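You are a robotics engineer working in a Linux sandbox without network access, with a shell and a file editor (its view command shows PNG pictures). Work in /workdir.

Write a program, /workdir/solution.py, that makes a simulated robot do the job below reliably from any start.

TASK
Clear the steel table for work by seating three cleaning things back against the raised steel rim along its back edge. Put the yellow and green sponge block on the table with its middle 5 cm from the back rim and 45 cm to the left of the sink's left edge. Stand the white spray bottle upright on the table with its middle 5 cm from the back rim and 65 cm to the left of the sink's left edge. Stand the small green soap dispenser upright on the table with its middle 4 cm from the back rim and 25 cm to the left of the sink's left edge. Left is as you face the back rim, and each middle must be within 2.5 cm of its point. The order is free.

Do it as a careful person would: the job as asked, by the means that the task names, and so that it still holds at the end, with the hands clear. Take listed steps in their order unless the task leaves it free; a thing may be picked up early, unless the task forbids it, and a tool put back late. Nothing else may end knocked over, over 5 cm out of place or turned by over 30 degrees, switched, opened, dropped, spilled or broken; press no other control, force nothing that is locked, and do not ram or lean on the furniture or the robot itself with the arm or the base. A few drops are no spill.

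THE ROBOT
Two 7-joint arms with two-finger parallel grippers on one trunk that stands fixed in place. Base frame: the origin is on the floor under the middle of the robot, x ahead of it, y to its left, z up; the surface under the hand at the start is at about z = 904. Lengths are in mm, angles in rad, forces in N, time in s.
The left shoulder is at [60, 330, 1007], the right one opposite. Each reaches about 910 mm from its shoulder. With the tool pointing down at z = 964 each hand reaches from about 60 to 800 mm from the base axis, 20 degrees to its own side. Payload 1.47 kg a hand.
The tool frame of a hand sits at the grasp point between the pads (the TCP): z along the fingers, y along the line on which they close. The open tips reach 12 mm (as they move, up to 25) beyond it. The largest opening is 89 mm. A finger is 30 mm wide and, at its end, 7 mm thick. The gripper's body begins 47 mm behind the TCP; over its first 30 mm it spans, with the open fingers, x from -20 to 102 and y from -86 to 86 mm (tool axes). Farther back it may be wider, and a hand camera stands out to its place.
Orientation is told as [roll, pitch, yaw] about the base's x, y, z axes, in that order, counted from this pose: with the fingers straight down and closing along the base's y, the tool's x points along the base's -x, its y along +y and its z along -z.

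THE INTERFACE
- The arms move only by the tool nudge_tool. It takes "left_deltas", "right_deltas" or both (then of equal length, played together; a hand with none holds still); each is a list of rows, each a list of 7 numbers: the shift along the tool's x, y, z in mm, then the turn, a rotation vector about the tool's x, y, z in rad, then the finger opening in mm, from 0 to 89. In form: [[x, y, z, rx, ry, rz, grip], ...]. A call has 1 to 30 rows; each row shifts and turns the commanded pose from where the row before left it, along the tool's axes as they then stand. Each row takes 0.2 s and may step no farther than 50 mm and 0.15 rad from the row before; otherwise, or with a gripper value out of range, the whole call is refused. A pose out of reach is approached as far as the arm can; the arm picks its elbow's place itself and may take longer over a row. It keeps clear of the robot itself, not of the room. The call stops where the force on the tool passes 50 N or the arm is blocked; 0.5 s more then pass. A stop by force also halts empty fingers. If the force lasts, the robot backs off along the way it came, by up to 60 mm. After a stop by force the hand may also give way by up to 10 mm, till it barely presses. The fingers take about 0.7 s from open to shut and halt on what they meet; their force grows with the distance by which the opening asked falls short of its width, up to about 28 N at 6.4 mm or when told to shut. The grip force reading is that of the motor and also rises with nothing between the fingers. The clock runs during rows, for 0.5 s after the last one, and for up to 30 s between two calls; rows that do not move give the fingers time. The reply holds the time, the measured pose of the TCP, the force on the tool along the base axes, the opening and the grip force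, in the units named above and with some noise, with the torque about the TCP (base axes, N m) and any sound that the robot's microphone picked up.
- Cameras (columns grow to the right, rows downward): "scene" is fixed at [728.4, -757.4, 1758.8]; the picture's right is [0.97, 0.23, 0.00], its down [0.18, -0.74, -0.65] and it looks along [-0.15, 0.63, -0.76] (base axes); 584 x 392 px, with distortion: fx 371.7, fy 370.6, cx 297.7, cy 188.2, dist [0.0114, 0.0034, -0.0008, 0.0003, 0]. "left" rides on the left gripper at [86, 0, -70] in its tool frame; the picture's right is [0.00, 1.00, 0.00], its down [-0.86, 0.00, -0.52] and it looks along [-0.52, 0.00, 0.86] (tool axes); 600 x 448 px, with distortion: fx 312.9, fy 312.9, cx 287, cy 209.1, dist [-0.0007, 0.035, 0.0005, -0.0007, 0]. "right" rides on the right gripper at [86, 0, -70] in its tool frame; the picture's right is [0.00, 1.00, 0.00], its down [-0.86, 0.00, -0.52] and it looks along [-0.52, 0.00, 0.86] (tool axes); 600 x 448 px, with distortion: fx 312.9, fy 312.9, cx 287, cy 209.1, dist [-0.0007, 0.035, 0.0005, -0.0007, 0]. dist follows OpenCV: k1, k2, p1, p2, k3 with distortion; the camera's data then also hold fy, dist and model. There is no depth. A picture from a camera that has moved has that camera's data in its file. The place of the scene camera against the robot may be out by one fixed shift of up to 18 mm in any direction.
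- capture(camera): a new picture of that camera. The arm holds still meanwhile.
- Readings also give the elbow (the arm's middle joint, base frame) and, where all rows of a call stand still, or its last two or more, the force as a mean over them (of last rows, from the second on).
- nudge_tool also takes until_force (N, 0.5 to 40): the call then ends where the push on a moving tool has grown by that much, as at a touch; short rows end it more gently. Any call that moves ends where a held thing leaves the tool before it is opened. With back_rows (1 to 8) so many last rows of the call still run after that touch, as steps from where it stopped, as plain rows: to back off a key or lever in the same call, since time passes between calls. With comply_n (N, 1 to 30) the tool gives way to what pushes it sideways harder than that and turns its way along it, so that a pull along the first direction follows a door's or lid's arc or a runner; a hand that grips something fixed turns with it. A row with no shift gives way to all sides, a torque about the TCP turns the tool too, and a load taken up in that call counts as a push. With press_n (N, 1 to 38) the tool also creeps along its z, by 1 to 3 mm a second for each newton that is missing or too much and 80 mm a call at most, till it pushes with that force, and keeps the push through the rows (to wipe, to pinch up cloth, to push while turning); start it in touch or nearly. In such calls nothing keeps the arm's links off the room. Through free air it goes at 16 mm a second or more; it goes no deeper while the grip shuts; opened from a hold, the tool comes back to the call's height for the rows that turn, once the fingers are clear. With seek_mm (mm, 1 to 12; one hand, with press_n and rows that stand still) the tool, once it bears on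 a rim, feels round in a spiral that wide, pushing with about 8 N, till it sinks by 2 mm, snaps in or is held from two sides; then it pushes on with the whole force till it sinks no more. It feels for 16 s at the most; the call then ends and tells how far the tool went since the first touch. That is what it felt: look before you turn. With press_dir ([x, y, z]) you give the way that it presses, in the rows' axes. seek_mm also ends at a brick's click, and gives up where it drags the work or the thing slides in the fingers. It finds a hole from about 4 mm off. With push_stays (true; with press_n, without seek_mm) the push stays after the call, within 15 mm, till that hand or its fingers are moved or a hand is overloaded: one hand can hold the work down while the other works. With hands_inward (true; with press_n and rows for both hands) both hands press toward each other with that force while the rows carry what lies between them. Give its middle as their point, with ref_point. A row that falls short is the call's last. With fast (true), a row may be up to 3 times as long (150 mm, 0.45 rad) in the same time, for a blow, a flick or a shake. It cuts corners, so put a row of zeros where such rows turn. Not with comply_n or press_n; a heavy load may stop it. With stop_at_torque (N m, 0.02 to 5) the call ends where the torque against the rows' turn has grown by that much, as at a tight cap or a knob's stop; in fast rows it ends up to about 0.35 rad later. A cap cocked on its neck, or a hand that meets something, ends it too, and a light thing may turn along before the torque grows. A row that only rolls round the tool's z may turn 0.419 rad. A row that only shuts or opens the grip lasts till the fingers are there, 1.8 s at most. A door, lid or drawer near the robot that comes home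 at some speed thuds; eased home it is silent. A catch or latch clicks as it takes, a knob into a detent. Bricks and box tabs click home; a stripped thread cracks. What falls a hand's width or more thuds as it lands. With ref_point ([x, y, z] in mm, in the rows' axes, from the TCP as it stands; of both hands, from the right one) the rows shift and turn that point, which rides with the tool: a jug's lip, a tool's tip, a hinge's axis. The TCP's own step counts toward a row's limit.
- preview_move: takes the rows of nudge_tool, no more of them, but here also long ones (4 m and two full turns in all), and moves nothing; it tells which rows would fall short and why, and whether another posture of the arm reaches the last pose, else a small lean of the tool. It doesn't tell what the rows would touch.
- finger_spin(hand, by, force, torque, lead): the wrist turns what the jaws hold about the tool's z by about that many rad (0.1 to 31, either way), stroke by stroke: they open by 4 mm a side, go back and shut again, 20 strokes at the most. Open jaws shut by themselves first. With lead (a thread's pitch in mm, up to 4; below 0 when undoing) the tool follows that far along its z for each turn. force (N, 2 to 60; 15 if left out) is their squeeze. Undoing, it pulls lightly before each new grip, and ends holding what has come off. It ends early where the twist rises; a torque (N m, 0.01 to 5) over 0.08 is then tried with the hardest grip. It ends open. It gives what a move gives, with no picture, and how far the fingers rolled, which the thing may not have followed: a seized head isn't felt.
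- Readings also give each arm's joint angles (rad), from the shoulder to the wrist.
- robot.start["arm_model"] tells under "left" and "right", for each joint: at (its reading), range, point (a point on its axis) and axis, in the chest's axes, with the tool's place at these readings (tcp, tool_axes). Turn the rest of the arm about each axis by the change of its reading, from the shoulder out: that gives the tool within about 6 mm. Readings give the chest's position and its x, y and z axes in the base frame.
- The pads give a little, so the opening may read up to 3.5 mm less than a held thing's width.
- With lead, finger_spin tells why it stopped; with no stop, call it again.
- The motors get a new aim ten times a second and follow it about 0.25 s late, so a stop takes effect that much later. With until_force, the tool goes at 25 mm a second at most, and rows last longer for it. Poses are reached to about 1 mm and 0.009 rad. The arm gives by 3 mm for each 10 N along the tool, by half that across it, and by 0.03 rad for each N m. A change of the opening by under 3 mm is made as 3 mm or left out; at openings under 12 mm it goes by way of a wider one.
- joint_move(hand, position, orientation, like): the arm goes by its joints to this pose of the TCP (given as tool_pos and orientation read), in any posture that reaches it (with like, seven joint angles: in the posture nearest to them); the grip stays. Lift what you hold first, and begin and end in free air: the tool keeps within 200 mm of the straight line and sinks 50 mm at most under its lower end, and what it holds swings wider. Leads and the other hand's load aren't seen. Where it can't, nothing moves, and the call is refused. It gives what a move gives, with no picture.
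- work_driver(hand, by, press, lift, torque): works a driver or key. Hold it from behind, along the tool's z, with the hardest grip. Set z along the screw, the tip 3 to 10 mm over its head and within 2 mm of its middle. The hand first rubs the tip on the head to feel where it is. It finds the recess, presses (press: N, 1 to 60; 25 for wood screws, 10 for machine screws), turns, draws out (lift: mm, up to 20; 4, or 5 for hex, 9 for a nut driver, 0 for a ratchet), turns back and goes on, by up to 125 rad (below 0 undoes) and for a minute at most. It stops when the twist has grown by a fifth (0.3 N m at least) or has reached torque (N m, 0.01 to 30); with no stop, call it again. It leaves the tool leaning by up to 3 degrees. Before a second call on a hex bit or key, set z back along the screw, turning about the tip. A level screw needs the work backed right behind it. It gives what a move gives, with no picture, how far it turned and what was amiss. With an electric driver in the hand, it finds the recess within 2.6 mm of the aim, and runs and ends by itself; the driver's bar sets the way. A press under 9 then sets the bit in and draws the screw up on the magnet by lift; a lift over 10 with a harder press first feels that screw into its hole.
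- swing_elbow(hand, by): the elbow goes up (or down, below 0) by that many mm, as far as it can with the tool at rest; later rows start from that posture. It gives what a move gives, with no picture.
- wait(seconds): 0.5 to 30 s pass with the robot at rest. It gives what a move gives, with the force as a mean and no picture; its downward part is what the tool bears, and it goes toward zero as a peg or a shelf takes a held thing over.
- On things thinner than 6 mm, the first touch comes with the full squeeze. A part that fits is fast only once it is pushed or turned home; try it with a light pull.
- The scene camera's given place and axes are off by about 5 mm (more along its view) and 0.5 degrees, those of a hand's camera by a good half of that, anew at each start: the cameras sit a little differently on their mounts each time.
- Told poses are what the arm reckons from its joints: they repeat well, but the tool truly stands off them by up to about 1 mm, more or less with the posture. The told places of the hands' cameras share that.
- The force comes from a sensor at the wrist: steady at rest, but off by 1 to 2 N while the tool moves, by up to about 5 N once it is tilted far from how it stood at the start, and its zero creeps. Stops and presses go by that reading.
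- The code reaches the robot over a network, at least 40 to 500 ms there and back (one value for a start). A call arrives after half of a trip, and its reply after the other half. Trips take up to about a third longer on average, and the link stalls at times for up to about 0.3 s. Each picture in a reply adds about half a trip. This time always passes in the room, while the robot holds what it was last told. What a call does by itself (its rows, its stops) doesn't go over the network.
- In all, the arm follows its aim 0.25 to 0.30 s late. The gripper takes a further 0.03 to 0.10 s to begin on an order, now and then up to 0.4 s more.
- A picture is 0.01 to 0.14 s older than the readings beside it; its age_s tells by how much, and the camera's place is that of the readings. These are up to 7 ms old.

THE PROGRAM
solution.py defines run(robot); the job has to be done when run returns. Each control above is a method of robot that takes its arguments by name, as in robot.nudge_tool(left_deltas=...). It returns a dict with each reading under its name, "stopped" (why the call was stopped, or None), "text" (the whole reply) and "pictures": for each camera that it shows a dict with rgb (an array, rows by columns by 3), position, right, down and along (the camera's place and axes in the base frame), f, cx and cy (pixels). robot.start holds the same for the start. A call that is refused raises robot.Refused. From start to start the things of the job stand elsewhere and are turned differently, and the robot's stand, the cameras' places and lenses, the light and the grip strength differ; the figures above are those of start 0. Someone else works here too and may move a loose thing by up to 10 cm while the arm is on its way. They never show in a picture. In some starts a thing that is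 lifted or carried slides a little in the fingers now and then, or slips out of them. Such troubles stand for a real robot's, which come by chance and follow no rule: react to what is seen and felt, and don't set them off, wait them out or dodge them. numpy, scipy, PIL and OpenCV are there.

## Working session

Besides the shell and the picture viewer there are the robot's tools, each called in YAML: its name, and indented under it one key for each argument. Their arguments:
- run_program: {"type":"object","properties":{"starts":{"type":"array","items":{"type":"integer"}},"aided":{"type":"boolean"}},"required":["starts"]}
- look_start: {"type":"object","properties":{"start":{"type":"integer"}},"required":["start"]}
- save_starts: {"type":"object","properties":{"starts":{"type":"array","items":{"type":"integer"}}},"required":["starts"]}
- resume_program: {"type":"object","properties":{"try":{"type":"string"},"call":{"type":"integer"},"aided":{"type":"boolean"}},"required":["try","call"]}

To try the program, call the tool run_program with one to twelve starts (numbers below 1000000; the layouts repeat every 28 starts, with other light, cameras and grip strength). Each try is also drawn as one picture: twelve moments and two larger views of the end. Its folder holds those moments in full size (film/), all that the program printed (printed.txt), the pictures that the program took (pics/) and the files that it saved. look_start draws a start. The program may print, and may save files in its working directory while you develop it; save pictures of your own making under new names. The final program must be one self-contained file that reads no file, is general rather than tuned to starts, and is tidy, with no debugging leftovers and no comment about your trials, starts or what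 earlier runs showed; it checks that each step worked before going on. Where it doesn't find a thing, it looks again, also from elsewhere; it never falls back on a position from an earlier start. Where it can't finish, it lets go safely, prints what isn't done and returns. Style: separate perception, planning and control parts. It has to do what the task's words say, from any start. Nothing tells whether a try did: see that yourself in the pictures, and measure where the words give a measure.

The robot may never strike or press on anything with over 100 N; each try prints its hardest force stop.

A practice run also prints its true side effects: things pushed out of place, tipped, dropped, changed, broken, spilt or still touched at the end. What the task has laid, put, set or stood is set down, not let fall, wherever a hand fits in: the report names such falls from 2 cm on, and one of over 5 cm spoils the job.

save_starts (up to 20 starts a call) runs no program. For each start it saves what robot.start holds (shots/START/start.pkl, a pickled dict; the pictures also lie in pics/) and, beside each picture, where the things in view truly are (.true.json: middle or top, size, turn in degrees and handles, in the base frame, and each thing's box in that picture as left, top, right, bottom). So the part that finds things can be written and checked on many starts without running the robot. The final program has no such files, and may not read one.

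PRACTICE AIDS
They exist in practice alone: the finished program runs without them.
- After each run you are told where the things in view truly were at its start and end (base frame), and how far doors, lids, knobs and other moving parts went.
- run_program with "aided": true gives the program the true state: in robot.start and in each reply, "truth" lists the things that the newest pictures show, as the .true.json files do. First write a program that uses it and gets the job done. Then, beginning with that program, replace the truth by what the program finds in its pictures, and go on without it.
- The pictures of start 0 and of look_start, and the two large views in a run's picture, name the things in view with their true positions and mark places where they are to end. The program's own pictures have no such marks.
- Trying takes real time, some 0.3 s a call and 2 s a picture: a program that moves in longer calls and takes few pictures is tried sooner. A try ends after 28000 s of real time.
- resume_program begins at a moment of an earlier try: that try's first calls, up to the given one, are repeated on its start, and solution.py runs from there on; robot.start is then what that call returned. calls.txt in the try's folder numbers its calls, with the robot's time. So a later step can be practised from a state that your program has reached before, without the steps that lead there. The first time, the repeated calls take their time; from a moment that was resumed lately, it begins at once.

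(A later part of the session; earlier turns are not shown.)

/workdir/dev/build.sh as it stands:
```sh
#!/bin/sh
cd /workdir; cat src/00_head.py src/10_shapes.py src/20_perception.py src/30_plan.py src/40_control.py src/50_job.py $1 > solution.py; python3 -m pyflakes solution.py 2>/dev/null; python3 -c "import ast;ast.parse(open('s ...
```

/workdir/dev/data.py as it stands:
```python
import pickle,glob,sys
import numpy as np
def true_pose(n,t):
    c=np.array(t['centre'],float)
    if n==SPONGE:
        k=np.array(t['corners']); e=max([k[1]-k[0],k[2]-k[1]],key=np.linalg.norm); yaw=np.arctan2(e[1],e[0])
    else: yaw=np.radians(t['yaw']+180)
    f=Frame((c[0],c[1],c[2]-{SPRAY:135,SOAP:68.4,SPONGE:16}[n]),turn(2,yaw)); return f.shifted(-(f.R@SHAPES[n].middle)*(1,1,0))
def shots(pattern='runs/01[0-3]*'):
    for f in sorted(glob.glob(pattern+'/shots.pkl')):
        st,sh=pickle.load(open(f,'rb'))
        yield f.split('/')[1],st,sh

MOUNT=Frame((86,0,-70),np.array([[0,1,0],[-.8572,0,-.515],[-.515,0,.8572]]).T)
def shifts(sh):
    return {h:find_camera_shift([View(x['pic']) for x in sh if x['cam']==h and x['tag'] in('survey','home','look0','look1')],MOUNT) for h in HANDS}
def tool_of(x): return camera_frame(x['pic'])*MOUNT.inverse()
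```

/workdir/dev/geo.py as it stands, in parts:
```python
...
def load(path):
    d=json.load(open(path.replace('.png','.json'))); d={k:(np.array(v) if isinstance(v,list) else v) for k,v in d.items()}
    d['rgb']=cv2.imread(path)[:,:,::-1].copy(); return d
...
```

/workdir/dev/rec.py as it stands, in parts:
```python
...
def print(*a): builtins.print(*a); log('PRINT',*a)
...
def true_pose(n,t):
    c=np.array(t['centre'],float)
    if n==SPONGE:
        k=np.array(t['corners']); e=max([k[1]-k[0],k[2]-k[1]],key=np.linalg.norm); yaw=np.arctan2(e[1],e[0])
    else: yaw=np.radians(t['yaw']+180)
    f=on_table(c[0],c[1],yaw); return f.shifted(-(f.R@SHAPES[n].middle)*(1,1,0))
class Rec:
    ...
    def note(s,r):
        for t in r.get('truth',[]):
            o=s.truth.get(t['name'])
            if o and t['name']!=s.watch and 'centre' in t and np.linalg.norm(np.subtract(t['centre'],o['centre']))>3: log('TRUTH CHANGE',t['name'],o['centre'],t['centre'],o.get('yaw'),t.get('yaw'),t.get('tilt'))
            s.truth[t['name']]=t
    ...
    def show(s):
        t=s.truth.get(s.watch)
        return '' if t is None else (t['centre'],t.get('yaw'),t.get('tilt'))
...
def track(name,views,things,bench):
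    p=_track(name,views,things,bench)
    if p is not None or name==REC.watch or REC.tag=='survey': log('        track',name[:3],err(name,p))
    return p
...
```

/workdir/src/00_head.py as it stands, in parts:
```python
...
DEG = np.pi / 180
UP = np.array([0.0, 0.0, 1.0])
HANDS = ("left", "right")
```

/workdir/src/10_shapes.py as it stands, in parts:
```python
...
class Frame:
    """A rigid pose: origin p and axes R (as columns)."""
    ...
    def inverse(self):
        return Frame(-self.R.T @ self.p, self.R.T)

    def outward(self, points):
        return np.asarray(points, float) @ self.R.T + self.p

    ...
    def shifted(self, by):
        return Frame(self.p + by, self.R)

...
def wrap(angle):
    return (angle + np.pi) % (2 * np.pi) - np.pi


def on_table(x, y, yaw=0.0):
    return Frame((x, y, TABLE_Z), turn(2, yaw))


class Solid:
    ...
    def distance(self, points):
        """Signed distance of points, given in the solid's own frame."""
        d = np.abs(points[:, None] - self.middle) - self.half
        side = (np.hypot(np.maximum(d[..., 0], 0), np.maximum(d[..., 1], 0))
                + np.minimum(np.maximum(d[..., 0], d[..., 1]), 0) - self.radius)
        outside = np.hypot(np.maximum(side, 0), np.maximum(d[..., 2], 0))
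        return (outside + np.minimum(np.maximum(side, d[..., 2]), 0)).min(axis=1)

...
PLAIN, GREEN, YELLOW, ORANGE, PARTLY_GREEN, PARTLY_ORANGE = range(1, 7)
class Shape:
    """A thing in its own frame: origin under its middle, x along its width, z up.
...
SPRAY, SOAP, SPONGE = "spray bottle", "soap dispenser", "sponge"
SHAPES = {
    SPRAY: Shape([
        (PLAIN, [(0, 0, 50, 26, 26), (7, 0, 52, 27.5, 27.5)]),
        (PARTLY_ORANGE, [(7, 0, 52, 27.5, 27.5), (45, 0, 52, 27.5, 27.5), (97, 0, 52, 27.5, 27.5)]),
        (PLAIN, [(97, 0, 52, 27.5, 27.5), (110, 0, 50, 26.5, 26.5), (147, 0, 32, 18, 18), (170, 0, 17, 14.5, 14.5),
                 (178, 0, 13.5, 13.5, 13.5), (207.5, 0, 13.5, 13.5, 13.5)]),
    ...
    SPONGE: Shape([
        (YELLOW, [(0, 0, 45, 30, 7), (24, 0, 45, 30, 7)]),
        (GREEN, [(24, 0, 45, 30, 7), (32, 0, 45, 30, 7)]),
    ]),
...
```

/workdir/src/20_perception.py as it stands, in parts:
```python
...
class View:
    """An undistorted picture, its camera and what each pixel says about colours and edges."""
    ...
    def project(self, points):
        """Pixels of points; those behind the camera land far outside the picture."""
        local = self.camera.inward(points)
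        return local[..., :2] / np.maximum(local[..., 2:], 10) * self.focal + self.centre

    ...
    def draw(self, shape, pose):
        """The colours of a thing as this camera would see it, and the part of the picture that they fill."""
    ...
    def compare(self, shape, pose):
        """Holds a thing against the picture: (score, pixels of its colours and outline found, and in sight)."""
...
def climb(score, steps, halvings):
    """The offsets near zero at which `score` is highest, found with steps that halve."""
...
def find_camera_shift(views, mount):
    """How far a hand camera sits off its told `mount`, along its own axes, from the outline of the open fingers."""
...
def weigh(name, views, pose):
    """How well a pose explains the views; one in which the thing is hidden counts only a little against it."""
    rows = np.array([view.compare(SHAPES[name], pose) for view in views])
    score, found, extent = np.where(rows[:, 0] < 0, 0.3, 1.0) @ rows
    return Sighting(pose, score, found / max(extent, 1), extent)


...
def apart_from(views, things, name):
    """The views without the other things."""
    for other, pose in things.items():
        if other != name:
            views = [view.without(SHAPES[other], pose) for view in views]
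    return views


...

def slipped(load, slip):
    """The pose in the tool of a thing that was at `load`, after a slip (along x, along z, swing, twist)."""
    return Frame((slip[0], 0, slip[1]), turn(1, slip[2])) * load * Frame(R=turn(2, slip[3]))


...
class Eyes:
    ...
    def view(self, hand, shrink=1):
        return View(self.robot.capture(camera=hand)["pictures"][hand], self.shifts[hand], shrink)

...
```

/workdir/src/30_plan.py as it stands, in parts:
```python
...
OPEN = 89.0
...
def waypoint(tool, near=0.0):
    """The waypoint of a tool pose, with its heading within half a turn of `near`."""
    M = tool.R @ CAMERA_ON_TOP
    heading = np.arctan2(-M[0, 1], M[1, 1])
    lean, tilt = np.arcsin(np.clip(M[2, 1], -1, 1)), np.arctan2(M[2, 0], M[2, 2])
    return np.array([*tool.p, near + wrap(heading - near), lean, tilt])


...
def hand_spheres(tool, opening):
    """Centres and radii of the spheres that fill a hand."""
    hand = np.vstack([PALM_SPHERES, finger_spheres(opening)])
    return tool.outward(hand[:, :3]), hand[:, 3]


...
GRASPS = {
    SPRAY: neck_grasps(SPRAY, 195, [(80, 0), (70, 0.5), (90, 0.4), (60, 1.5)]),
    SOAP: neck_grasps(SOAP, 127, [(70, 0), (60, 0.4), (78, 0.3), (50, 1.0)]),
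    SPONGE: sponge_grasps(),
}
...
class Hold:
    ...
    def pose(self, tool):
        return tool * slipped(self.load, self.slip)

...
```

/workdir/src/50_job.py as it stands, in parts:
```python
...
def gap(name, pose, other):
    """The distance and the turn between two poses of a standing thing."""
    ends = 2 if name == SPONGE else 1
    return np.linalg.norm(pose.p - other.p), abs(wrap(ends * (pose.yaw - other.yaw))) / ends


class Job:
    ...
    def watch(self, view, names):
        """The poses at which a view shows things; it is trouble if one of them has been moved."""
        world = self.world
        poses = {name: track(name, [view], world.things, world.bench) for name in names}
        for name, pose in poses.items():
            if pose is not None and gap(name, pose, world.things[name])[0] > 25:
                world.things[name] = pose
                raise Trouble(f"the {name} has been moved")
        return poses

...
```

```bash
cd /workdir && cat > dev/load.py <<'E'
exec(''.join(open(f'/workdir/src/{n}.py').read() for n in ('00_head','10_shapes','20_perception','30_plan','40_control','50_job'))); exec(open('/workdir/dev/data.py').read())
import time,collections
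np.set_printoptions(precision=1,suppress=True,linewidth=200)
def shifts2(st,sh):
    return {h:find_camera_shift([View(st['pictures'][h]),View(next(x for x in sh if x['cam']==h)['pic'])],MOUNT) for h in HANDS}
E
cat > dev/tw.py <<'E'
exec(open('dev/load.py').read())
rng=np.random.default_rng(0); R=collections.defaultdict(list)
for name,st,sh in shots(sys.argv[1]):
    S=shifts2(st,sh)
    for i,x in enumerate(sh):
        if x['tag'] not in('approach','carry'): continue
        T=x['truth']['steel table top']['top']; b=on_table(T[0]+340,T[1]-470)
        if any(n not in x['truth'] for n in SHAPES): continue
        th={n:true_pose(n,x['truth'][n]) for n in SHAPES}
        v=View(x['pic'],S[x['cam']],1+(x['tag']=='carry'))
        for n in SHAPES:
            if x['tag']=='carry' and n==x['watch']: continue
            P=th[n]; V=apart_from([v],th,n)
            p=track(n,[v],th,b)
            if p is not None and np.linalg.norm(p.p-P.p)>8:
                a,c=weigh(n,V,P),weigh(n,V,p); print(name,i,x['tag'],n[:3],'err',(p.p-P.p)[:2],'known %.0f %.2f %.0f'%a[1:],'new %.0f %.2f %.0f'%c[1:])
            if p is not None:
                a=rng.uniform(0,6.28); K=P.shifted(rng.uniform(30,100)*np.array([np.cos(a),np.sin(a),0]))
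                q=track(n,[v],{**th,n:K},b)
                R[n].append((q is not None and np.linalg.norm(q.p-P.p)<12, weigh(n,V,K).score/weigh(n,V,q).score if q is not None else np.nan))
for n in R:
    a=np.array(R[n]); print(n,len(a),'found',a[:,0].mean().round(2),'ratio pct',np.nanpercentile(a[:,1],[50,80,90,95,100])*100)
E
OMP_NUM_THREADS=1 python3 dev/tw.py 'runs/015*'; sed -i "s/if o and t\['name'\]!=s.watch and/if o and not t['name'].startswith(s.watch or '#') and/" dev/rec.py
```

```text
015_start0 24 approach spr err [ 6.4 15.4] known 438 0.67 908 new 640 0.84 871
015_start0 42 approach soa err [-50.4  20.2] known 1627 0.91 1818 new 2301 0.84 3310
015_start0 49 approach soa err [14.   1.4] known 424 0.85 638 new 366 0.71 737
015_start0 50 approach spr err [ -0.3 -24. ] known 555 0.76 484 new 639 0.65 777
015_start0 57 approach spr err [ 4.2 10.7] known 515 0.75 777 new 584 0.80 806
015_start0 59 approach soa err [-16.    0.8] known 1664 0.89 1929 new 2371 0.97 1428
015_start25 26 approach spo err [-8.7  0.4] known 739 0.83 1164 new 921 0.99 1012
015_start25 52 carry soa err [-17.7   8.4] known 931 0.96 1006 new 1345 0.93 1121
015_start25 53 carry soa err [-9.1 11.9] known 1008 0.95 1084 new 1229 0.91 1025
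spray bottle 12 found 0.67 ratio pct [-17.   -4.3  -2.9   4.5  11.8]
soap dispenser 19 found 0.68 ratio pct [-16.   -2.5  -0.4   0.    0. ]
sponge 35 found 0.97 ratio pct [-19.   -8.3  -4.   -2.8  -2.3]
```

```bash
cd /workdir && cat > dev/show.py <<'E'
exec(open('dev/load.py').read())
# usage: show.py run idx... ; outlines the true poses
name,st,sh=next(shots('runs/'+sys.argv[1])); S=shifts2(st,sh); tiles=[]
for i in map(int,sys.argv[2:]):
    x=sh[i]; im=np.ascontiguousarray(x['pic']['rgb']).astype(np.uint8).copy(); v=View(x['pic'],S[x['cam']])
    for n in SHAPES:
        if n in x['truth']:
            d,w=v.draw(SHAPES[n],true_pose(n,x['truth'][n])); m=np.zeros(im.shape[:2],np.uint8); m[w]=d>0
            cv2.drawContours(im,cv2.findContours(m,cv2.RETR_EXTERNAL,cv2.CHAIN_APPROX_NONE)[0],-1,(255,0,255),1)
    cv2.putText(im,'%d %s'%(i,x['tag']),(5,20),0,0.6,(255,0,0),2); tiles.append(im)
while len(tiles)%2: tiles.append(tiles[0]*0)
cv2.imwrite('v/a.png',np.vstack([np.hstack(tiles[k:k+2]) for k in range(0,len(tiles),2)])[...,::-1])
E
OMP_NUM_THREADS=1 python3 dev/show.py 015_start0 42 59 50 24
```

```text
(no output)
```

View /workdir/v/a.png

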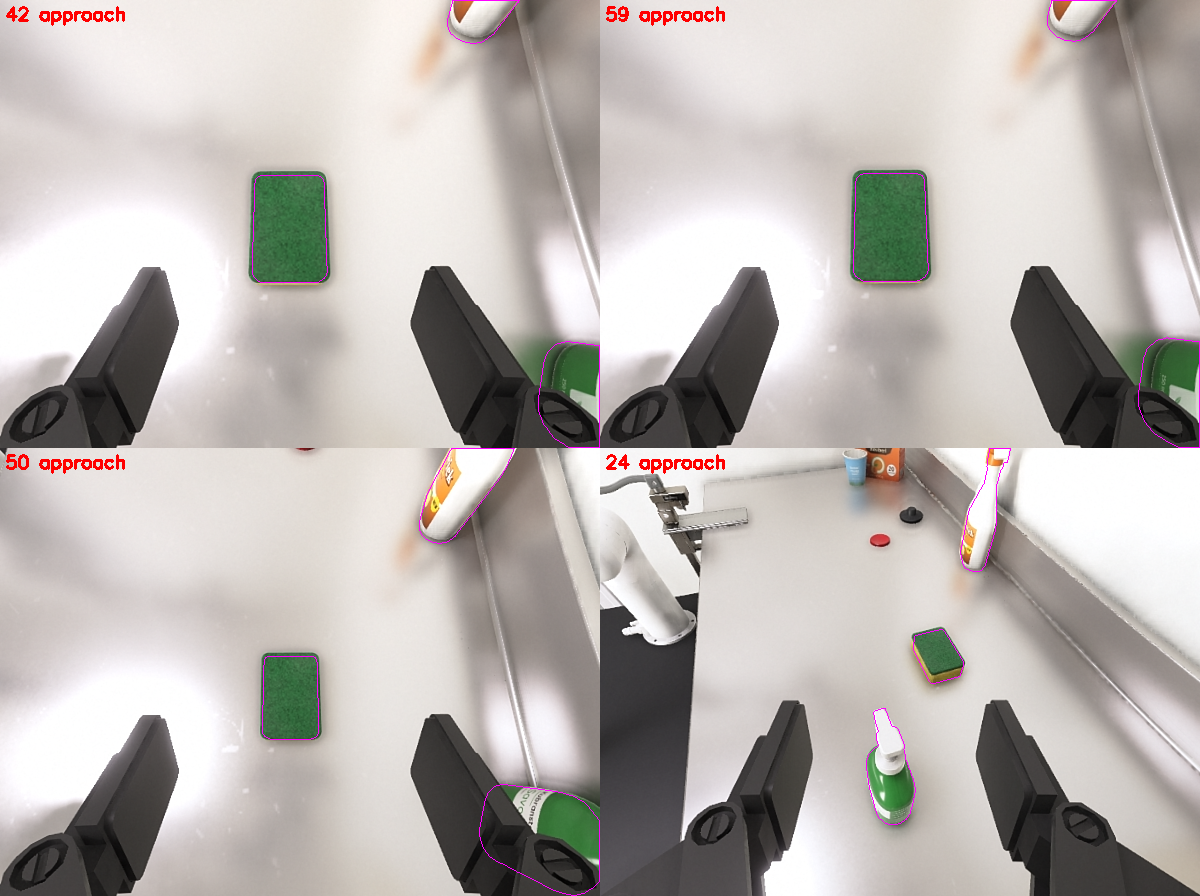

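```bash
cd /workdir && python3 - <<'E'
import json,glob
S=set()
for f in glob.glob('shots/*/pics/000_scene.true.json'):
    for t in json.load(open(f))['things']:
        if t['name'] in('sponge','spray bottle','soap dispenser'): S.add((t['name'],str(t.get('size'))))
print(sorted(S))
E
cat > /tmp/t.py <<'E'
exec(open('dev/load.py').read())
D=[]
for name,st,sh in list(shots('runs/015*'))+list(shots('runs/013*')):
    S=shifts2(st,sh)
    X=[x for x in sh if (x['tag'] in('approach','take','let_go') and x.get('watch')==SPONGE) or x['tag'] in('standoff sponge','near sponge','placed sponge')]
    D.append((name,[(View(x['pic'],S[x['cam']]),true_pose(SPONGE,x['truth'][SPONGE])) for x in X]))
def sh_(p): return Shape([(YELLOW,[(0,0,45+p[0],30+p[1],7+p[4]),(24+p[2],0,45+p[0],30+p[1],7+p[4])]),(GREEN,[(24+p[2],0,45+p[0],30+p[1],7+p[4]),(32+p[3],0,45+p[0],30+p[1],7+p[4])])])
for name,V in D:
    if not V: continue
    def sc(p):
        s=sh_(p); return sum(v.compare(s,P.shifted((p[5],p[6],0)))[0]*np.linalg.norm(v.camera.p-P.p)**2/4e4 for v,P in V)
    print(name,len(V),climb(sc,(2,2,2,2,2,2,2),3))
E
OMP_NUM_THREADS=1 python3 /tmp/t.py
```

```text
[('soap dispenser', '[78.0, 50.0, 137.0]'), ('sponge', 'None'), ('spray bottle', '[111.0, 58.0, 270.0]')]
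015_start0 12 [ 2.   2.  -3.5  0.   0.  -0.5  1. ]
015_start25 7 [ 2.  2.  4.  0.  1.  0. -1.]
013_start10 3 [2.  2.  5.  0.5 0.5 0.5 0. ]
013_start14 3 [ 2.   2.   3.  -1.   0.   0.   0.5]
013_start15 3 [ 2.   2.   7.   2.5  2.  -1.   0. ]
013_start16 3 [ 2.  2. -4.  0. -1.  1.  0.]
013_start17 3 [ 2.   2.  -0.5 -0.5 -0.5  0.5 -0.5]
013_start18 3 [ 2.   2.   4.5 -0.5  0.5  1.  -0.5]
013_start19 3 [1.5 2.  0.  0.  1.  0.  0. ]
013_start20 3 [ 2.   2.   0.5  0.   1.  -0.5  0. ]
013_start5 3 [2.  2.  5.  0.5 0.5 0.5 0.5]
013_start8 3 [ 2.   2.  -1.5 -0.5  0.   0.   0. ]
```

```bash
cd /workdir && sed -i 's/(0, 0, 45, 30, 7), (24, 0, 45, 30, 7)/(0, 0, 47, 32, 7), (24, 0, 47, 32, 7)/; s/(24, 0, 45, 30, 7), (32, 0, 45, 30, 7)/(24, 0, 47, 32, 7), (32, 0, 47, 32, 7)/' src/10_shapes.py && grep -n "47, 32" src/10_shapes.py && cat > /tmp/t.py <<'E'
exec(open('dev/load.py').read())
import json
print([t for t in json.load(open('shots/0/pics/000_scene.true.json'))['things'] if t['name']=='sponge'])
R=collections.defaultdict(list)
for g in GRASPS[SPONGE]:
    w=waypoint(g.seat); skew=round(wrap(2*w[3])/2/DEG); 
    m=min((SHAPES[SPONGE].solid.distance(c)-r).min() for c,r in (hand_spheres(g.seat*Frame(-b*UP),OPEN) for b in range(0,86,6)))
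    R[abs(skew),abs(round(w[4]/DEG)),round(np.linalg.norm(g.load.inverse().p[:2])>12)].append(m)
for k in sorted(R): print(k,len(R[k]),np.array([min(R[k]),max(R[k])]))
E
OMP_NUM_THREADS=1 python3 /tmp/t.py
```

```text
149:        (YELLOW, [(0, 0, 47, 32, 7), (24, 0, 47, 32, 7)]),
150:        (GREEN, [(24, 0, 47, 32, 7), (32, 0, 47, 32, 7)]),
[{'name': 'sponge', 'centre': [615.0, -109.0, 920.0], 'corners': [[645.0, -154.0, 907.0], [645.0, -64.0, 907.0], [585.0, -64.0, 907.0], [585.0, -154.0, 933.0]], 'top_z': 936.0, 'box': [302, 184, 331, 219]}]Traceback (most recent call last):
  File "/tmp/t.py", line 8, in <module>
    R[abs(skew),abs(round(w[4]/DEG)),round(np.linalg.norm(g.load.inverse().p[:2])>12)].append(m)
                                     ~~~~~^^^^^^^^^^^^^^^^^^^^^^^^^^^^^^^^^^^^^^^^^^^
TypeError: type numpy.bool doesn't define __round__ method
```

```bash
cd /workdir && sed -i 's/round(np.linalg.norm(g.load.inverse().p\[:2\])>12)/int(np.linalg.norm(g.load.inverse().p[:2])>12)/' /tmp/t.py && OMP_NUM_THREADS=1 python3 /tmp/t.py | tail -n +2
```

```text
(0, 0, 0) 12 [ 8.8 12.5]
(0, 0, 1) 12 [12.5 12.5]
(10, 0, 0) 24 [6.  9.5]
(10, 0, 1) 24 [5.9 6.7]
(10, 10, 1) 48 [4.1 8.4]
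(18, 0, 0) 24 [1.4 6. ]
(18, 0, 1) 24 [1.4 1.4]
(18, 10, 1) 48 [-0.8  3.4]
```

```bash
cd /workdir && python3 - <<'E'
p='src/20_perception.py'; s=open(p).read()
i=s.index('def slipped(')
s=s[:i]+'''def has_moved(name, view, things, pose):
    """Whether a view shows a thing at a new pose, well in sight, and speaks against its known one."""
    middle = view.project(pose.outward(SHAPES[name].middle))
    if np.linalg.norm(pose.p - things[name].p) < 20 or np.any(middle < 0) or np.any(middle > view.size):
        return False
    views = apart_from([view], things, name)
    return weigh(name, views, things[name]).score < 0.4 * weigh(name, views, pose).score


'''+s[i:]
open(p,'w').write(s)
p='src/50_job.py'; s=open(p).read()
s=s.replace("if pose is not None and gap(name, pose, world.things[name])[0] > 25:","if pose is not None and has_moved(name, view, world.things, pose):")
open(p,'w').write(s)
E
dev/build.sh dev/rec.py
```

```text
1493 solution.py
```

run_program:
  starts: [26,27,29,30,31,32,33,34,35,36,37,38]
  aided: true

```text
start 26: the program ran to its end; ended at 305 s after 160 calls; force stops 0; side effects: none; picture: runs/016_start26/film.png
truly, at the start (base frame, mm): sponge middle [558.0, 37.0, 920.0]; steel table top top [490.0, -20.0, 904.0], turned -90.0 degrees; spray bottle middle [449.0, -58.0, 1039.0], turned -90.0 degrees; soap dispenser middle [425.0, -209.0, 972.0], turned -90.0 degrees; soap dispenser pump middle [425.0, -199.0, 1062.0], slid to -0.0 (shut 0.0, open 13.0); spray bottle trigger middle [449.0, -21.0, 1129.0], turned to -0.0 degrees (shut 0.0, open 20.0); red jar lid middle [333.0, 300.0, 907.0], turned -90.0 degrees
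truly, at the end (base frame, mm): sponge middle [769.0, -42.0, 920.0]; steel table top top [490.0, -20.0, 904.0], turned -90.0 degrees; spray bottle middle [779.0, 157.0, 1039.0], turned -100.0 degrees; soap dispenser middle [788.0, -244.0, 972.0], turned -112.0 degrees
truly, parts that move: soap dispenser pump slides from 0 (shut) to 13 (open) mm: -0 at the start, -0 to 0.4 on the way, -0 at the end; spray bottle trigger turns from 0 (shut) to 20 (open) degrees: -0 at the start, -0 to -0 on the way, -0 at the end; tap spout turns from 0 (shut) to 140 (open) degrees: 0 at the start, 0 to 0 on the way, 0 at the end; tap lever turns from 0 (shut) to 42 (open) degrees: 0 at the start, 0 to 0 on the way, 0 at the end; tap temperature knob turns from 0 (shut) to 90 (open) degrees: -0 at the start, -0 to -0 on the way, -0 at the end
Starting over with the soap dispenser: it slipped out of the fingers.

start 27: the program ran to its end; ended at 276 s after 167 calls; force stops 0; side effects: none; picture: runs/016_start27/film.png
truly, at the start (base frame, mm): sponge middle [311.0, 182.0, 920.0]; steel table top top [490.0, -70.0, 904.0], turned -90.0 degrees; spray bottle middle [546.0, 222.0, 1039.0], turned -90.0 degrees; soap dispenser middle [314.0, -401.0, 972.0], turned -90.0 degrees; spray bottle trigger middle [546.0, 259.0, 1129.0], turned to -0.0 degrees (shut 0.0, open 20.0); soap dispenser pump middle [314.0, -391.0, 1062.0], slid to -0.0 (shut 0.0, open 13.0); red jar lid middle [398.0, 369.0, 907.0], turned -90.0 degrees
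truly, at the end (base frame, mm): sponge middle [774.0, -90.0, 920.0]; steel table top top [490.0, -70.0, 904.0], turned -90.0 degrees; spray bottle middle [778.0, 108.0, 1039.0], turned -90.0 degrees; soap dispenser middle [789.0, -292.0, 972.0], turned -125.0 degrees
truly, parts that move: spray bottle trigger turns from 0 (shut) to 20 (open) degrees: -0 at the start, -0 to -0 on the way, -0 at the end; soap dispenser pump slides from 0 (shut) to 13 (open) mm: -0 at the start, -0 to 0.6 on the way, -0 at the end; tap spout turns from 0 (shut) to 140 (open) degrees: 0 at the start, 0 to 0 on the way, 0 at the end; can opener head slides from 0 (shut) to 100 (open) mm: -0 at the start, -0 to -0 on the way, -0 at the end; can opener crank turns from 0 (shut) to 360 (open) degrees: 0 at the start, 0 to 0 on the way, 0 at the end
Starting over with the soap dispenser: it slipped out of the fingers.

start 29: the program ran to its end; ended at 281 s after 176 calls; force stops 0; side effects: none; picture: runs/016_start29/film.png
truly, at the start (base frame, mm): sponge middle [355.0, 91.0, 920.0]; steel table top top [490.0, 30.0, 904.0], turned -90.0 degrees; spray bottle middle [202.0, 270.0, 1039.0], turned -90.0 degrees; soap dispenser middle [233.0, -33.0, 972.0], turned -90.0 degrees; soap dispenser pump middle [233.0, -23.0, 1062.0], slid to -0.0 (shut 0.0, open 13.0); red jar lid middle [398.0, 418.0, 907.0], turned -90.0 degrees
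truly, at the end (base frame, mm): sponge middle [775.0, 15.0, 920.0]; steel table top top [490.0, 30.0, 904.0], turned -90.0 degrees; spray bottle middle [780.0, 212.0, 1039.0], turned -139.0 degrees; soap dispenser middle [791.0, -188.0, 972.0], turned -93.0 degrees
truly, parts that move: soap dispenser pump slides from 0 (shut) to 13 (open) mm: -0 at the start, -0 to -0 on the way, -0 at the end; spray bottle trigger turns from 0 (shut) to 20 (open) degrees: -0 at the start, -0 to -0 on the way, -0 at the end; tap spout turns from 0 (shut) to 140 (open) degrees: 0 at the start, 0 to 0 on the way, 0 at the end; can opener head slides from 0 (shut) to 100 (open) mm: -0 at the start, -0 to -0 on the way, -0 at the end; can opener crank turns from 0 (shut) to 360 (open) degrees: 0 at the start, 0 to 0 on the way, 0 at the end

start 30: the program ran to its end; ended at 501 s after 272 calls; force stops 0; side effects: sponge tipped; sponge was dropped, not set down; sponge was let fall 35 cm into its place; picture: runs/016_start30/film.png
truly, at the start (base frame, mm): sponge middle [783.0, -123.0, 920.0]; steel table top top [590.0, 130.0, 904.0], turned -90.0 degrees; spray bottle middle [640.0, 240.0, 1039.0], turned -90.0 degrees; soap dispenser middle [497.0, 32.0, 972.0], turned -90.0 degrees; soap bottle cap middle [545.0, -780.0, 1156.0], turned -78.0 degrees; dish soap bottle middle [545.0, -780.0, 1029.0], turned -78.0 degrees; soap dispenser pump middle [497.0, 42.0, 1062.0], slid to -0.0 (shut 0.0, open 13.0); tap lever middle [747.0, -555.0, 1003.0], turned to 0.0 degrees (shut 0.0, open 42.0); tap temperature knob middle [758.0, -603.0, 1003.0], turned to -0.0 degrees (shut 0.0, open 90.0); spray bottle trigger middle [640.0, 277.0, 1129.0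], turned to -0.0 degrees (shut 0.0, open 20.0); sink overflow tube middle [827.0, -543.0, 971.0], turned -76.0 degrees; dish brush middle [415.0, -540.0, 733.0], turned -87.0 degrees; steel drain cover middle [802.0, -458.0, 907.0], turned -90.0 degrees
truly, at the end (base frame, mm): sponge middle [626.0, 119.0, 937.0]; steel table top top [590.0, 130.0, 904.0], turned -90.0 degrees; spray bottle middle [883.0, 311.0, 1039.0], turned -90.0 degrees; soap dispenser middle [889.0, -89.0, 972.0], turned -97.0 degrees
truly, parts that move: soap dispenser pump slides from 0 (shut) to 13 (open) mm: -0 at the start, -0 to -0 on the way, -0 at the end; tap lever turns from 0 (shut) to 42 (open) degrees: 0 at the start, 0 to 0 on the way, 0 at the end; tap temperature knob turns from 0 (shut) to 90 (open) degrees: -0 at the start, -0 to -0 on the way, -0 at the end; spray bottle trigger turns from 0 (shut) to 20 (open) degrees: -0 at the start, -0 to -0 on the way, -0 at the end; tap spout turns from 0 (shut) to 140 (open) degrees: 0 at the start, 0 to 0 on the way, 0 at the end
Not done: the sponge was not found standing on the table.

start 31: the program ran to its end; ended at 282 s after 148 calls; force stops 0; side effects: none; picture: runs/016_start31/film.png
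truly, at the start (base frame, mm): sponge middle [258.0, 418.0, 920.0]; steel table top top [490.0, 130.0, 904.0], turned -90.0 degrees; spray bottle middle [446.0, 464.0, 1039.0], turned -90.0 degrees; soap dispenser middle [534.0, 19.0, 972.0], turned -90.0 degrees; soap dispenser pump middle [534.0, 29.0, 1062.0], slid to -0.0 (shut 0.0, open 13.0); spray bottle trigger middle [446.0, 500.0, 1129.0], turned to -0.0 degrees (shut 0.0, open 20.0)
truly, at the end (base frame, mm): sponge middle [772.0, 105.0, 920.0]; steel table top top [490.0, 130.0, 904.0], turned -90.0 degrees; spray bottle middle [782.0, 308.0, 1039.0], turned -110.0 degrees; soap dispenser middle [791.0, -94.0, 972.0], turned -92.0 degrees; tap spout middle [632.0, -564.0, 1200.0], turned to 0.0 degrees (shut 0.0, open 140.0)
truly, parts that move: soap dispenser pump slides from 0 (shut) to 13 (open) mm: -0 at the start, -0 to -0 on the way, -0 at the end; spray bottle trigger turns from 0 (shut) to 20 (open) degrees: -0 at the start, -0 to -0 on the way, -0 at the end; tap spout turns from 0 (shut) to 140 (open) degrees: 0 at the start, 0 to 0 on the way, 0 at the end; silver roller arm slides from 0 (shut) to 3 (open) mm: -0 at the start, -0 to -0 on the way, -0 at the end; silver drive wheel turns from 0 (shut) to 360 (open) degrees: 0 at the start, 0 to 0 on the way, 0 at the end; can opener head slides from 0 (shut) to 100 (open) mm: -0 at the start, -0 to -0 on the way, -0 at the end; can opener crank turns from 0 (shut) to 360 (open) degrees: 0 at the start, 0 to 0 on the way, 0 at the end

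start 32: the program ran to its end; ended at 604 s after 289 calls; force stops 0; side effects: spray tipped; spray was dropped, not set down; spray bottle was let fall 35 cm into its place; picture: runs/016_start32/film.png
truly, at the start (base frame, mm): sponge middle [542.0, 3.0, 920.0]; steel table top top [540.0, -20.0, 904.0], turned -90.0 degrees; spray bottle middle [722.0, 152.0, 1039.0], turned -90.0 degrees; soap dispenser middle [627.0, -228.0, 972.0], turned -90.0 degrees; soap dispenser pump middle [627.0, -218.0, 1062.0], slid to -0.0 (shut 0.0, open 13.0); red jar lid middle [621.0, 300.0, 907.0], turned -90.0 degrees
truly, at the end (base frame, mm): sponge middle [823.0, -40.0, 920.0]; steel table top top [540.0, -20.0, 904.0], turned -90.0 degrees; spray bottle middle [645.0, 144.0, 931.0], turned -120.0 degrees; soap dispenser middle [841.0, -242.0, 972.0], turned -92.0 degrees
truly, parts that move: soap dispenser pump slides from 0 (shut) to 13 (open) mm: -0 at the start, -0 to -0 on the way, -0 at the end; spray bottle trigger turns from 0 (shut) to 20 (open) degrees: -0 at the start, -0 to -0 on the way, -0 at the end; tap spout turns from 0 (shut) to 140 (open) degrees: 0 at the start, 0 to 0 on the way, 0 at the end
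Starting over with the spray bottle: it has slid too far in the fingers.
Not done: the spray bottle was not found standing on the table.

start 33: the program ran to its end; ended at 289 s after 153 calls; force stops 0; side effects: none; picture: runs/016_start33/film.png
truly, at the start (base frame, mm): sponge middle [553.0, -418.0, 920.0]; steel table top top [590.0, -20.0, 904.0], turned -90.0 degrees; spray bottle middle [614.0, -50.0, 1039.0], turned -90.0 degrees; soap dispenser middle [316.0, -456.0, 972.0], turned -90.0 degrees; soap dispenser pump middle [316.0, -446.0, 1062.0], slid to -0.0 (shut 0.0, open 13.0); spray bottle trigger middle [614.0, -13.0, 1129.0], turned to -0.0 degrees (shut 0.0, open 20.0); red jar lid middle [498.0, 133.0, 907.0], turned -90.0 degrees
truly, at the end (base frame, mm): sponge middle [872.0, -40.0, 920.0]; steel table top top [590.0, -20.0, 904.0], turned -90.0 degrees; spray bottle middle [881.0, 159.0, 1039.0], turned -100.0 degrees; soap dispenser middle [892.0, -241.0, 972.0], turned -112.0 degrees
truly, parts that move: soap dispenser pump slides from 0 (shut) to 13 (open) mm: -0 at the start, -0 to -0 on the way, -0 at the end; spray bottle trigger turns from 0 (shut) to 20 (open) degrees: -0 at the start, -0 to -0 on the way, -0 at the end; tap lever turns from 0 (shut) to 42 (open) degrees: 0 at the start, 0 to 0 on the way, 0 at the end; tap spout turns from 0 (shut) to 140 (open) degrees: 0 at the start, 0 to 0 on the way, 0 at the end; tap temperature knob turns from 0 (shut) to 90 (open) degrees: -0 at the start, -0 to -0 on the way, -0 at the end

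start 34: the program ran to its end; ended at 384 s after 203 calls; force stops 0; side effects: none; picture: runs/016_start34/film.png
truly, at the start (base frame, mm): sponge middle [706.0, 148.0, 920.0]; steel table top top [490.0, 230.0, 904.0], turned -90.0 degrees; spray bottle middle [396.0, 442.0, 1039.0], turned -90.0 degrees; soap dispenser middle [331.0, -15.0, 972.0], turned -90.0 degrees; spray bottle trigger middle [396.0, 479.0, 1129.0], turned to -0.0 degrees (shut 0.0, open 20.0); soap bottle cap middle [445.0, -680.0, 1156.0], turned -78.0 degrees; tap spout middle [632.0, -464.0, 1200.0], turned to 0.0 degrees (shut 0.0, open 140.0); dish soap bottle middle [445.0, -680.0, 1029.0], turned -78.0 degrees; soap dispenser pump middle [331.0, -5.0, 1062.0], slid to -0.0 (shut 0.0, open 13.0); red jar lid middle [467.0, 550.0, 907.0], turned -90.0 degrees; tap lever middle [647.0, -455.0, 1003.0], turned to 0.0 degrees (shut 0.0, open 42.0); tap temperature knob middle [658.0, -503.0, 1003.0], turned to -0.0 degrees (shut 0.0, open 90.0)
truly, at the end (base frame, mm): sponge middle [773.0, 212.0, 920.0]; steel table top top [490.0, 230.0, 904.0], turned -90.0 degrees; spray bottle middle [780.0, 412.0, 1039.0], turned -108.0 degrees; soap dispenser middle [790.0, 11.0, 972.0], turned -89.0 degrees; tap spout middle [632.0, -464.0, 1200.0], turned to 0.0 degrees (shut 0.0, open 140.0)
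truly, parts that move: spray bottle trigger turns from 0 (shut) to 20 (open) degrees: -0 at the start, -0 to -0 on the way, -0 at the end; tap spout turns from 0 (shut) to 140 (open) degrees: 0 at the start, 0 to 0 on the way, 0 at the end; soap dispenser pump slides from 0 (shut) to 13 (open) mm: -0 at the start, -0 to -0 on the way, -0 at the end; tap lever turns from 0 (shut) to 42 (open) degrees: 0 at the start, 0 to 0 on the way, 0 at the end; tap temperature knob turns from 0 (shut) to 90 (open) degrees: -0 at the start, -0 to -0 on the way, -0 at the end; soap bottle flip lid turns from 0 (shut) to 165 (open) degrees: 152 at the start, 152 to 152 on the way, 152 at the end
Starting over with the sponge: the soap dispenser has been moved.

start 35: the program ran to its end; ended at 240 s after 149 calls; force stops 0; side effects: none; picture: runs/016_start35/film.png
truly, at the start (base frame, mm): sponge middle [188.0, -62.0, 920.0]; steel table top top [490.0, 30.0, 904.0], turned -90.0 degrees; spray bottle middle [631.0, 229.0, 1039.0], turned -90.0 degrees; soap dispenser middle [569.0, -280.0, 972.0], turned -90.0 degrees; soap dispenser pump middle [569.0, -270.0, 1062.0], slid to -0.0 (shut 0.0, open 13.0); spray bottle trigger middle [631.0, 265.0, 1129.0], turned to -0.0 degrees (shut 0.0, open 20.0); red jar lid middle [398.0, 264.0, 907.0], turned -90.0 degrees
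truly, at the end (base frame, mm): sponge middle [777.0, 10.0, 920.0]; steel table top top [490.0, 30.0, 904.0], turned -90.0 degrees; spray bottle middle [784.0, 210.0, 1039.0], turned -90.0 degrees; soap dispenser middle [793.0, -194.0, 972.0], turned -88.0 degrees
truly, parts that move: soap dispenser pump slides from 0 (shut) to 13 (open) mm: -0 at the start, -0 to -0 on the way, -0 at the end; spray bottle trigger turns from 0 (shut) to 20 (open) degrees: -0 at the start, -0 to -0 on the way, -0 at the end; tap spout turns from 0 (shut) to 140 (open) degrees: 0 at the start, 0 to 0 on the way, 0 at the end; tap lever turns from 0 (shut) to 42 (open) degrees: 0 at the start, 0 to 0 on the way, 0 at the end; tap temperature knob turns from 0 (shut) to 90 (open) degrees: -0 at the start, -0 to -0 on the way, -0 at the end

start 36: the program ran to its end; ended at 294 s after 166 calls; force stops 0; side effects: none; picture: runs/016_start36/film.png
truly, at the start (base frame, mm): sponge middle [360.0, 94.0, 920.0]; steel table top top [490.0, -70.0, 904.0], turned -90.0 degrees; spray bottle middle [653.0, 151.0, 1039.0], turned -90.0 degrees; soap dispenser middle [652.0, -432.0, 972.0], turned -90.0 degrees; spray bottle trigger middle [653.0, 188.0, 1129.0], turned to -0.0 degrees (shut 0.0, open 20.0); soap dispenser pump middle [652.0, -422.0, 1062.0], slid to -0.0 (shut 0.0, open 13.0); red jar lid middle [470.0, 250.0, 907.0], turned -90.0 degrees
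truly, at the end (base frame, mm): sponge middle [773.0, -93.0, 920.0]; steel table top top [490.0, -70.0, 904.0], turned -90.0 degrees; spray bottle middle [782.0, 110.0, 1039.0], turned -90.0 degrees; soap dispenser middle [789.0, -281.0, 972.0], turned -90.0 degrees
truly, parts that move: spray bottle trigger turns from 0 (shut) to 20 (open) degrees: -0 at the start, -0 to -0 on the way, -0 at the end; soap dispenser pump slides from 0 (shut) to 13 (open) mm: -0 at the start, -0 to -0 on the way, -0 at the end; tap spout turns from 0 (shut) to 140 (open) degrees: 0 at the start, 0 to 0 on the way, 0 at the end; tap lever turns from 0 (shut) to 42 (open) degrees: 0 at the start, 0 to 0 on the way, 0 at the end; tap temperature knob turns from 0 (shut) to 90 (open) degrees: -0 at the start, -0 to -0 on the way, -0 at the end

start 37: the program ran to its end; ended at 263 s after 163 calls; force stops 0; side effects: none; picture: runs/016_start37/film.png
truly, at the start (base frame, mm): sponge middle [216.0, -155.0, 920.0]; steel table top top [490.0, 30.0, 904.0], turned -90.0 degrees; spray bottle middle [248.0, 178.0, 1039.0], turned -90.0 degrees; soap dispenser middle [462.0, -251.0, 972.0], turned -90.0 degrees; soap dispenser pump middle [462.0, -241.0, 1062.0], slid to -0.0 (shut 0.0, open 13.0); red jar lid middle [398.0, 307.0, 907.0], turned -90.0 degrees
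truly, at the end (base frame, mm): sponge middle [776.0, 13.0, 920.0]; steel table top top [490.0, 30.0, 904.0], turned -90.0 degrees; spray bottle middle [780.0, 209.0, 1039.0], turned -120.0 degrees; soap dispenser middle [794.0, -190.0, 972.0], turned -90.0 degrees
truly, parts that move: soap dispenser pump slides from 0 (shut) to 13 (open) mm: -0 at the start, -0 to -0 on the way, -0 at the end; spray bottle trigger turns from 0 (shut) to 20 (open) degrees: -0 at the start, -0 to -0 on the way, -0 at the end; tap spout turns from 0 (shut) to 140 (open) degrees: 0 at the start, 0 to 0 on the way, 0 at the end; tap lever turns from 0 (shut) to 42 (open) degrees: 0 at the start, 0 to 0 on the way, 0 at the end

start 38: the program ran to its end; ended at 259 s after 140 calls; force stops 0; side effects: none; picture: runs/016_start38/film.png
truly, at the start (base frame, mm): sponge middle [478.0, -80.0, 920.0]; steel table top top [590.0, -70.0, 904.0], turned -90.0 degrees; spray bottle middle [404.0, 165.0, 1039.0], turned -90.0 degrees; soap dispenser middle [835.0, -356.0, 972.0], turned -90.0 degrees; spray bottle trigger middle [404.0, 202.0, 1129.0], turned to -0.0 degrees (shut 0.0, open 20.0); red jar lid middle [597.0, 250.0, 907.0], turned -90.0 degrees
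truly, at the end (base frame, mm): sponge middle [871.0, -90.0, 920.0]; steel table top top [590.0, -70.0, 904.0], turned -90.0 degrees; spray bottle middle [879.0, 107.0, 1039.0], turned -120.0 degrees; soap dispenser middle [888.0, -289.0, 972.0], turned -90.0 degrees
truly, parts that move: spray bottle trigger turns from 0 (shut) to 20 (open) degrees: -0 at the start, -0 to -0 on the way, -0 at the end; silver drive wheel turns from 0 (shut) to 360 (open) degrees: 0 at the start, 0 to 0 on the way, 0 at the end; can opener head slides from 0 (shut) to 100 (open) mm: -0 at the start, -0 to -0 on the way, -0 at the end; soap dispenser pump slides from 0 (shut) to 13 (open) mm: -0 at the start, -0 to -0 on the way, -0 at the end; tap spout turns from 0 (shut) to 140 (open) degrees: 0 at the start, 0 to 0 on the way, 0 at the end; tap lever turns from 0 (shut) to 42 (open) degrees: 0 at the start, 0 to 0 on the way, 0 at the end
```

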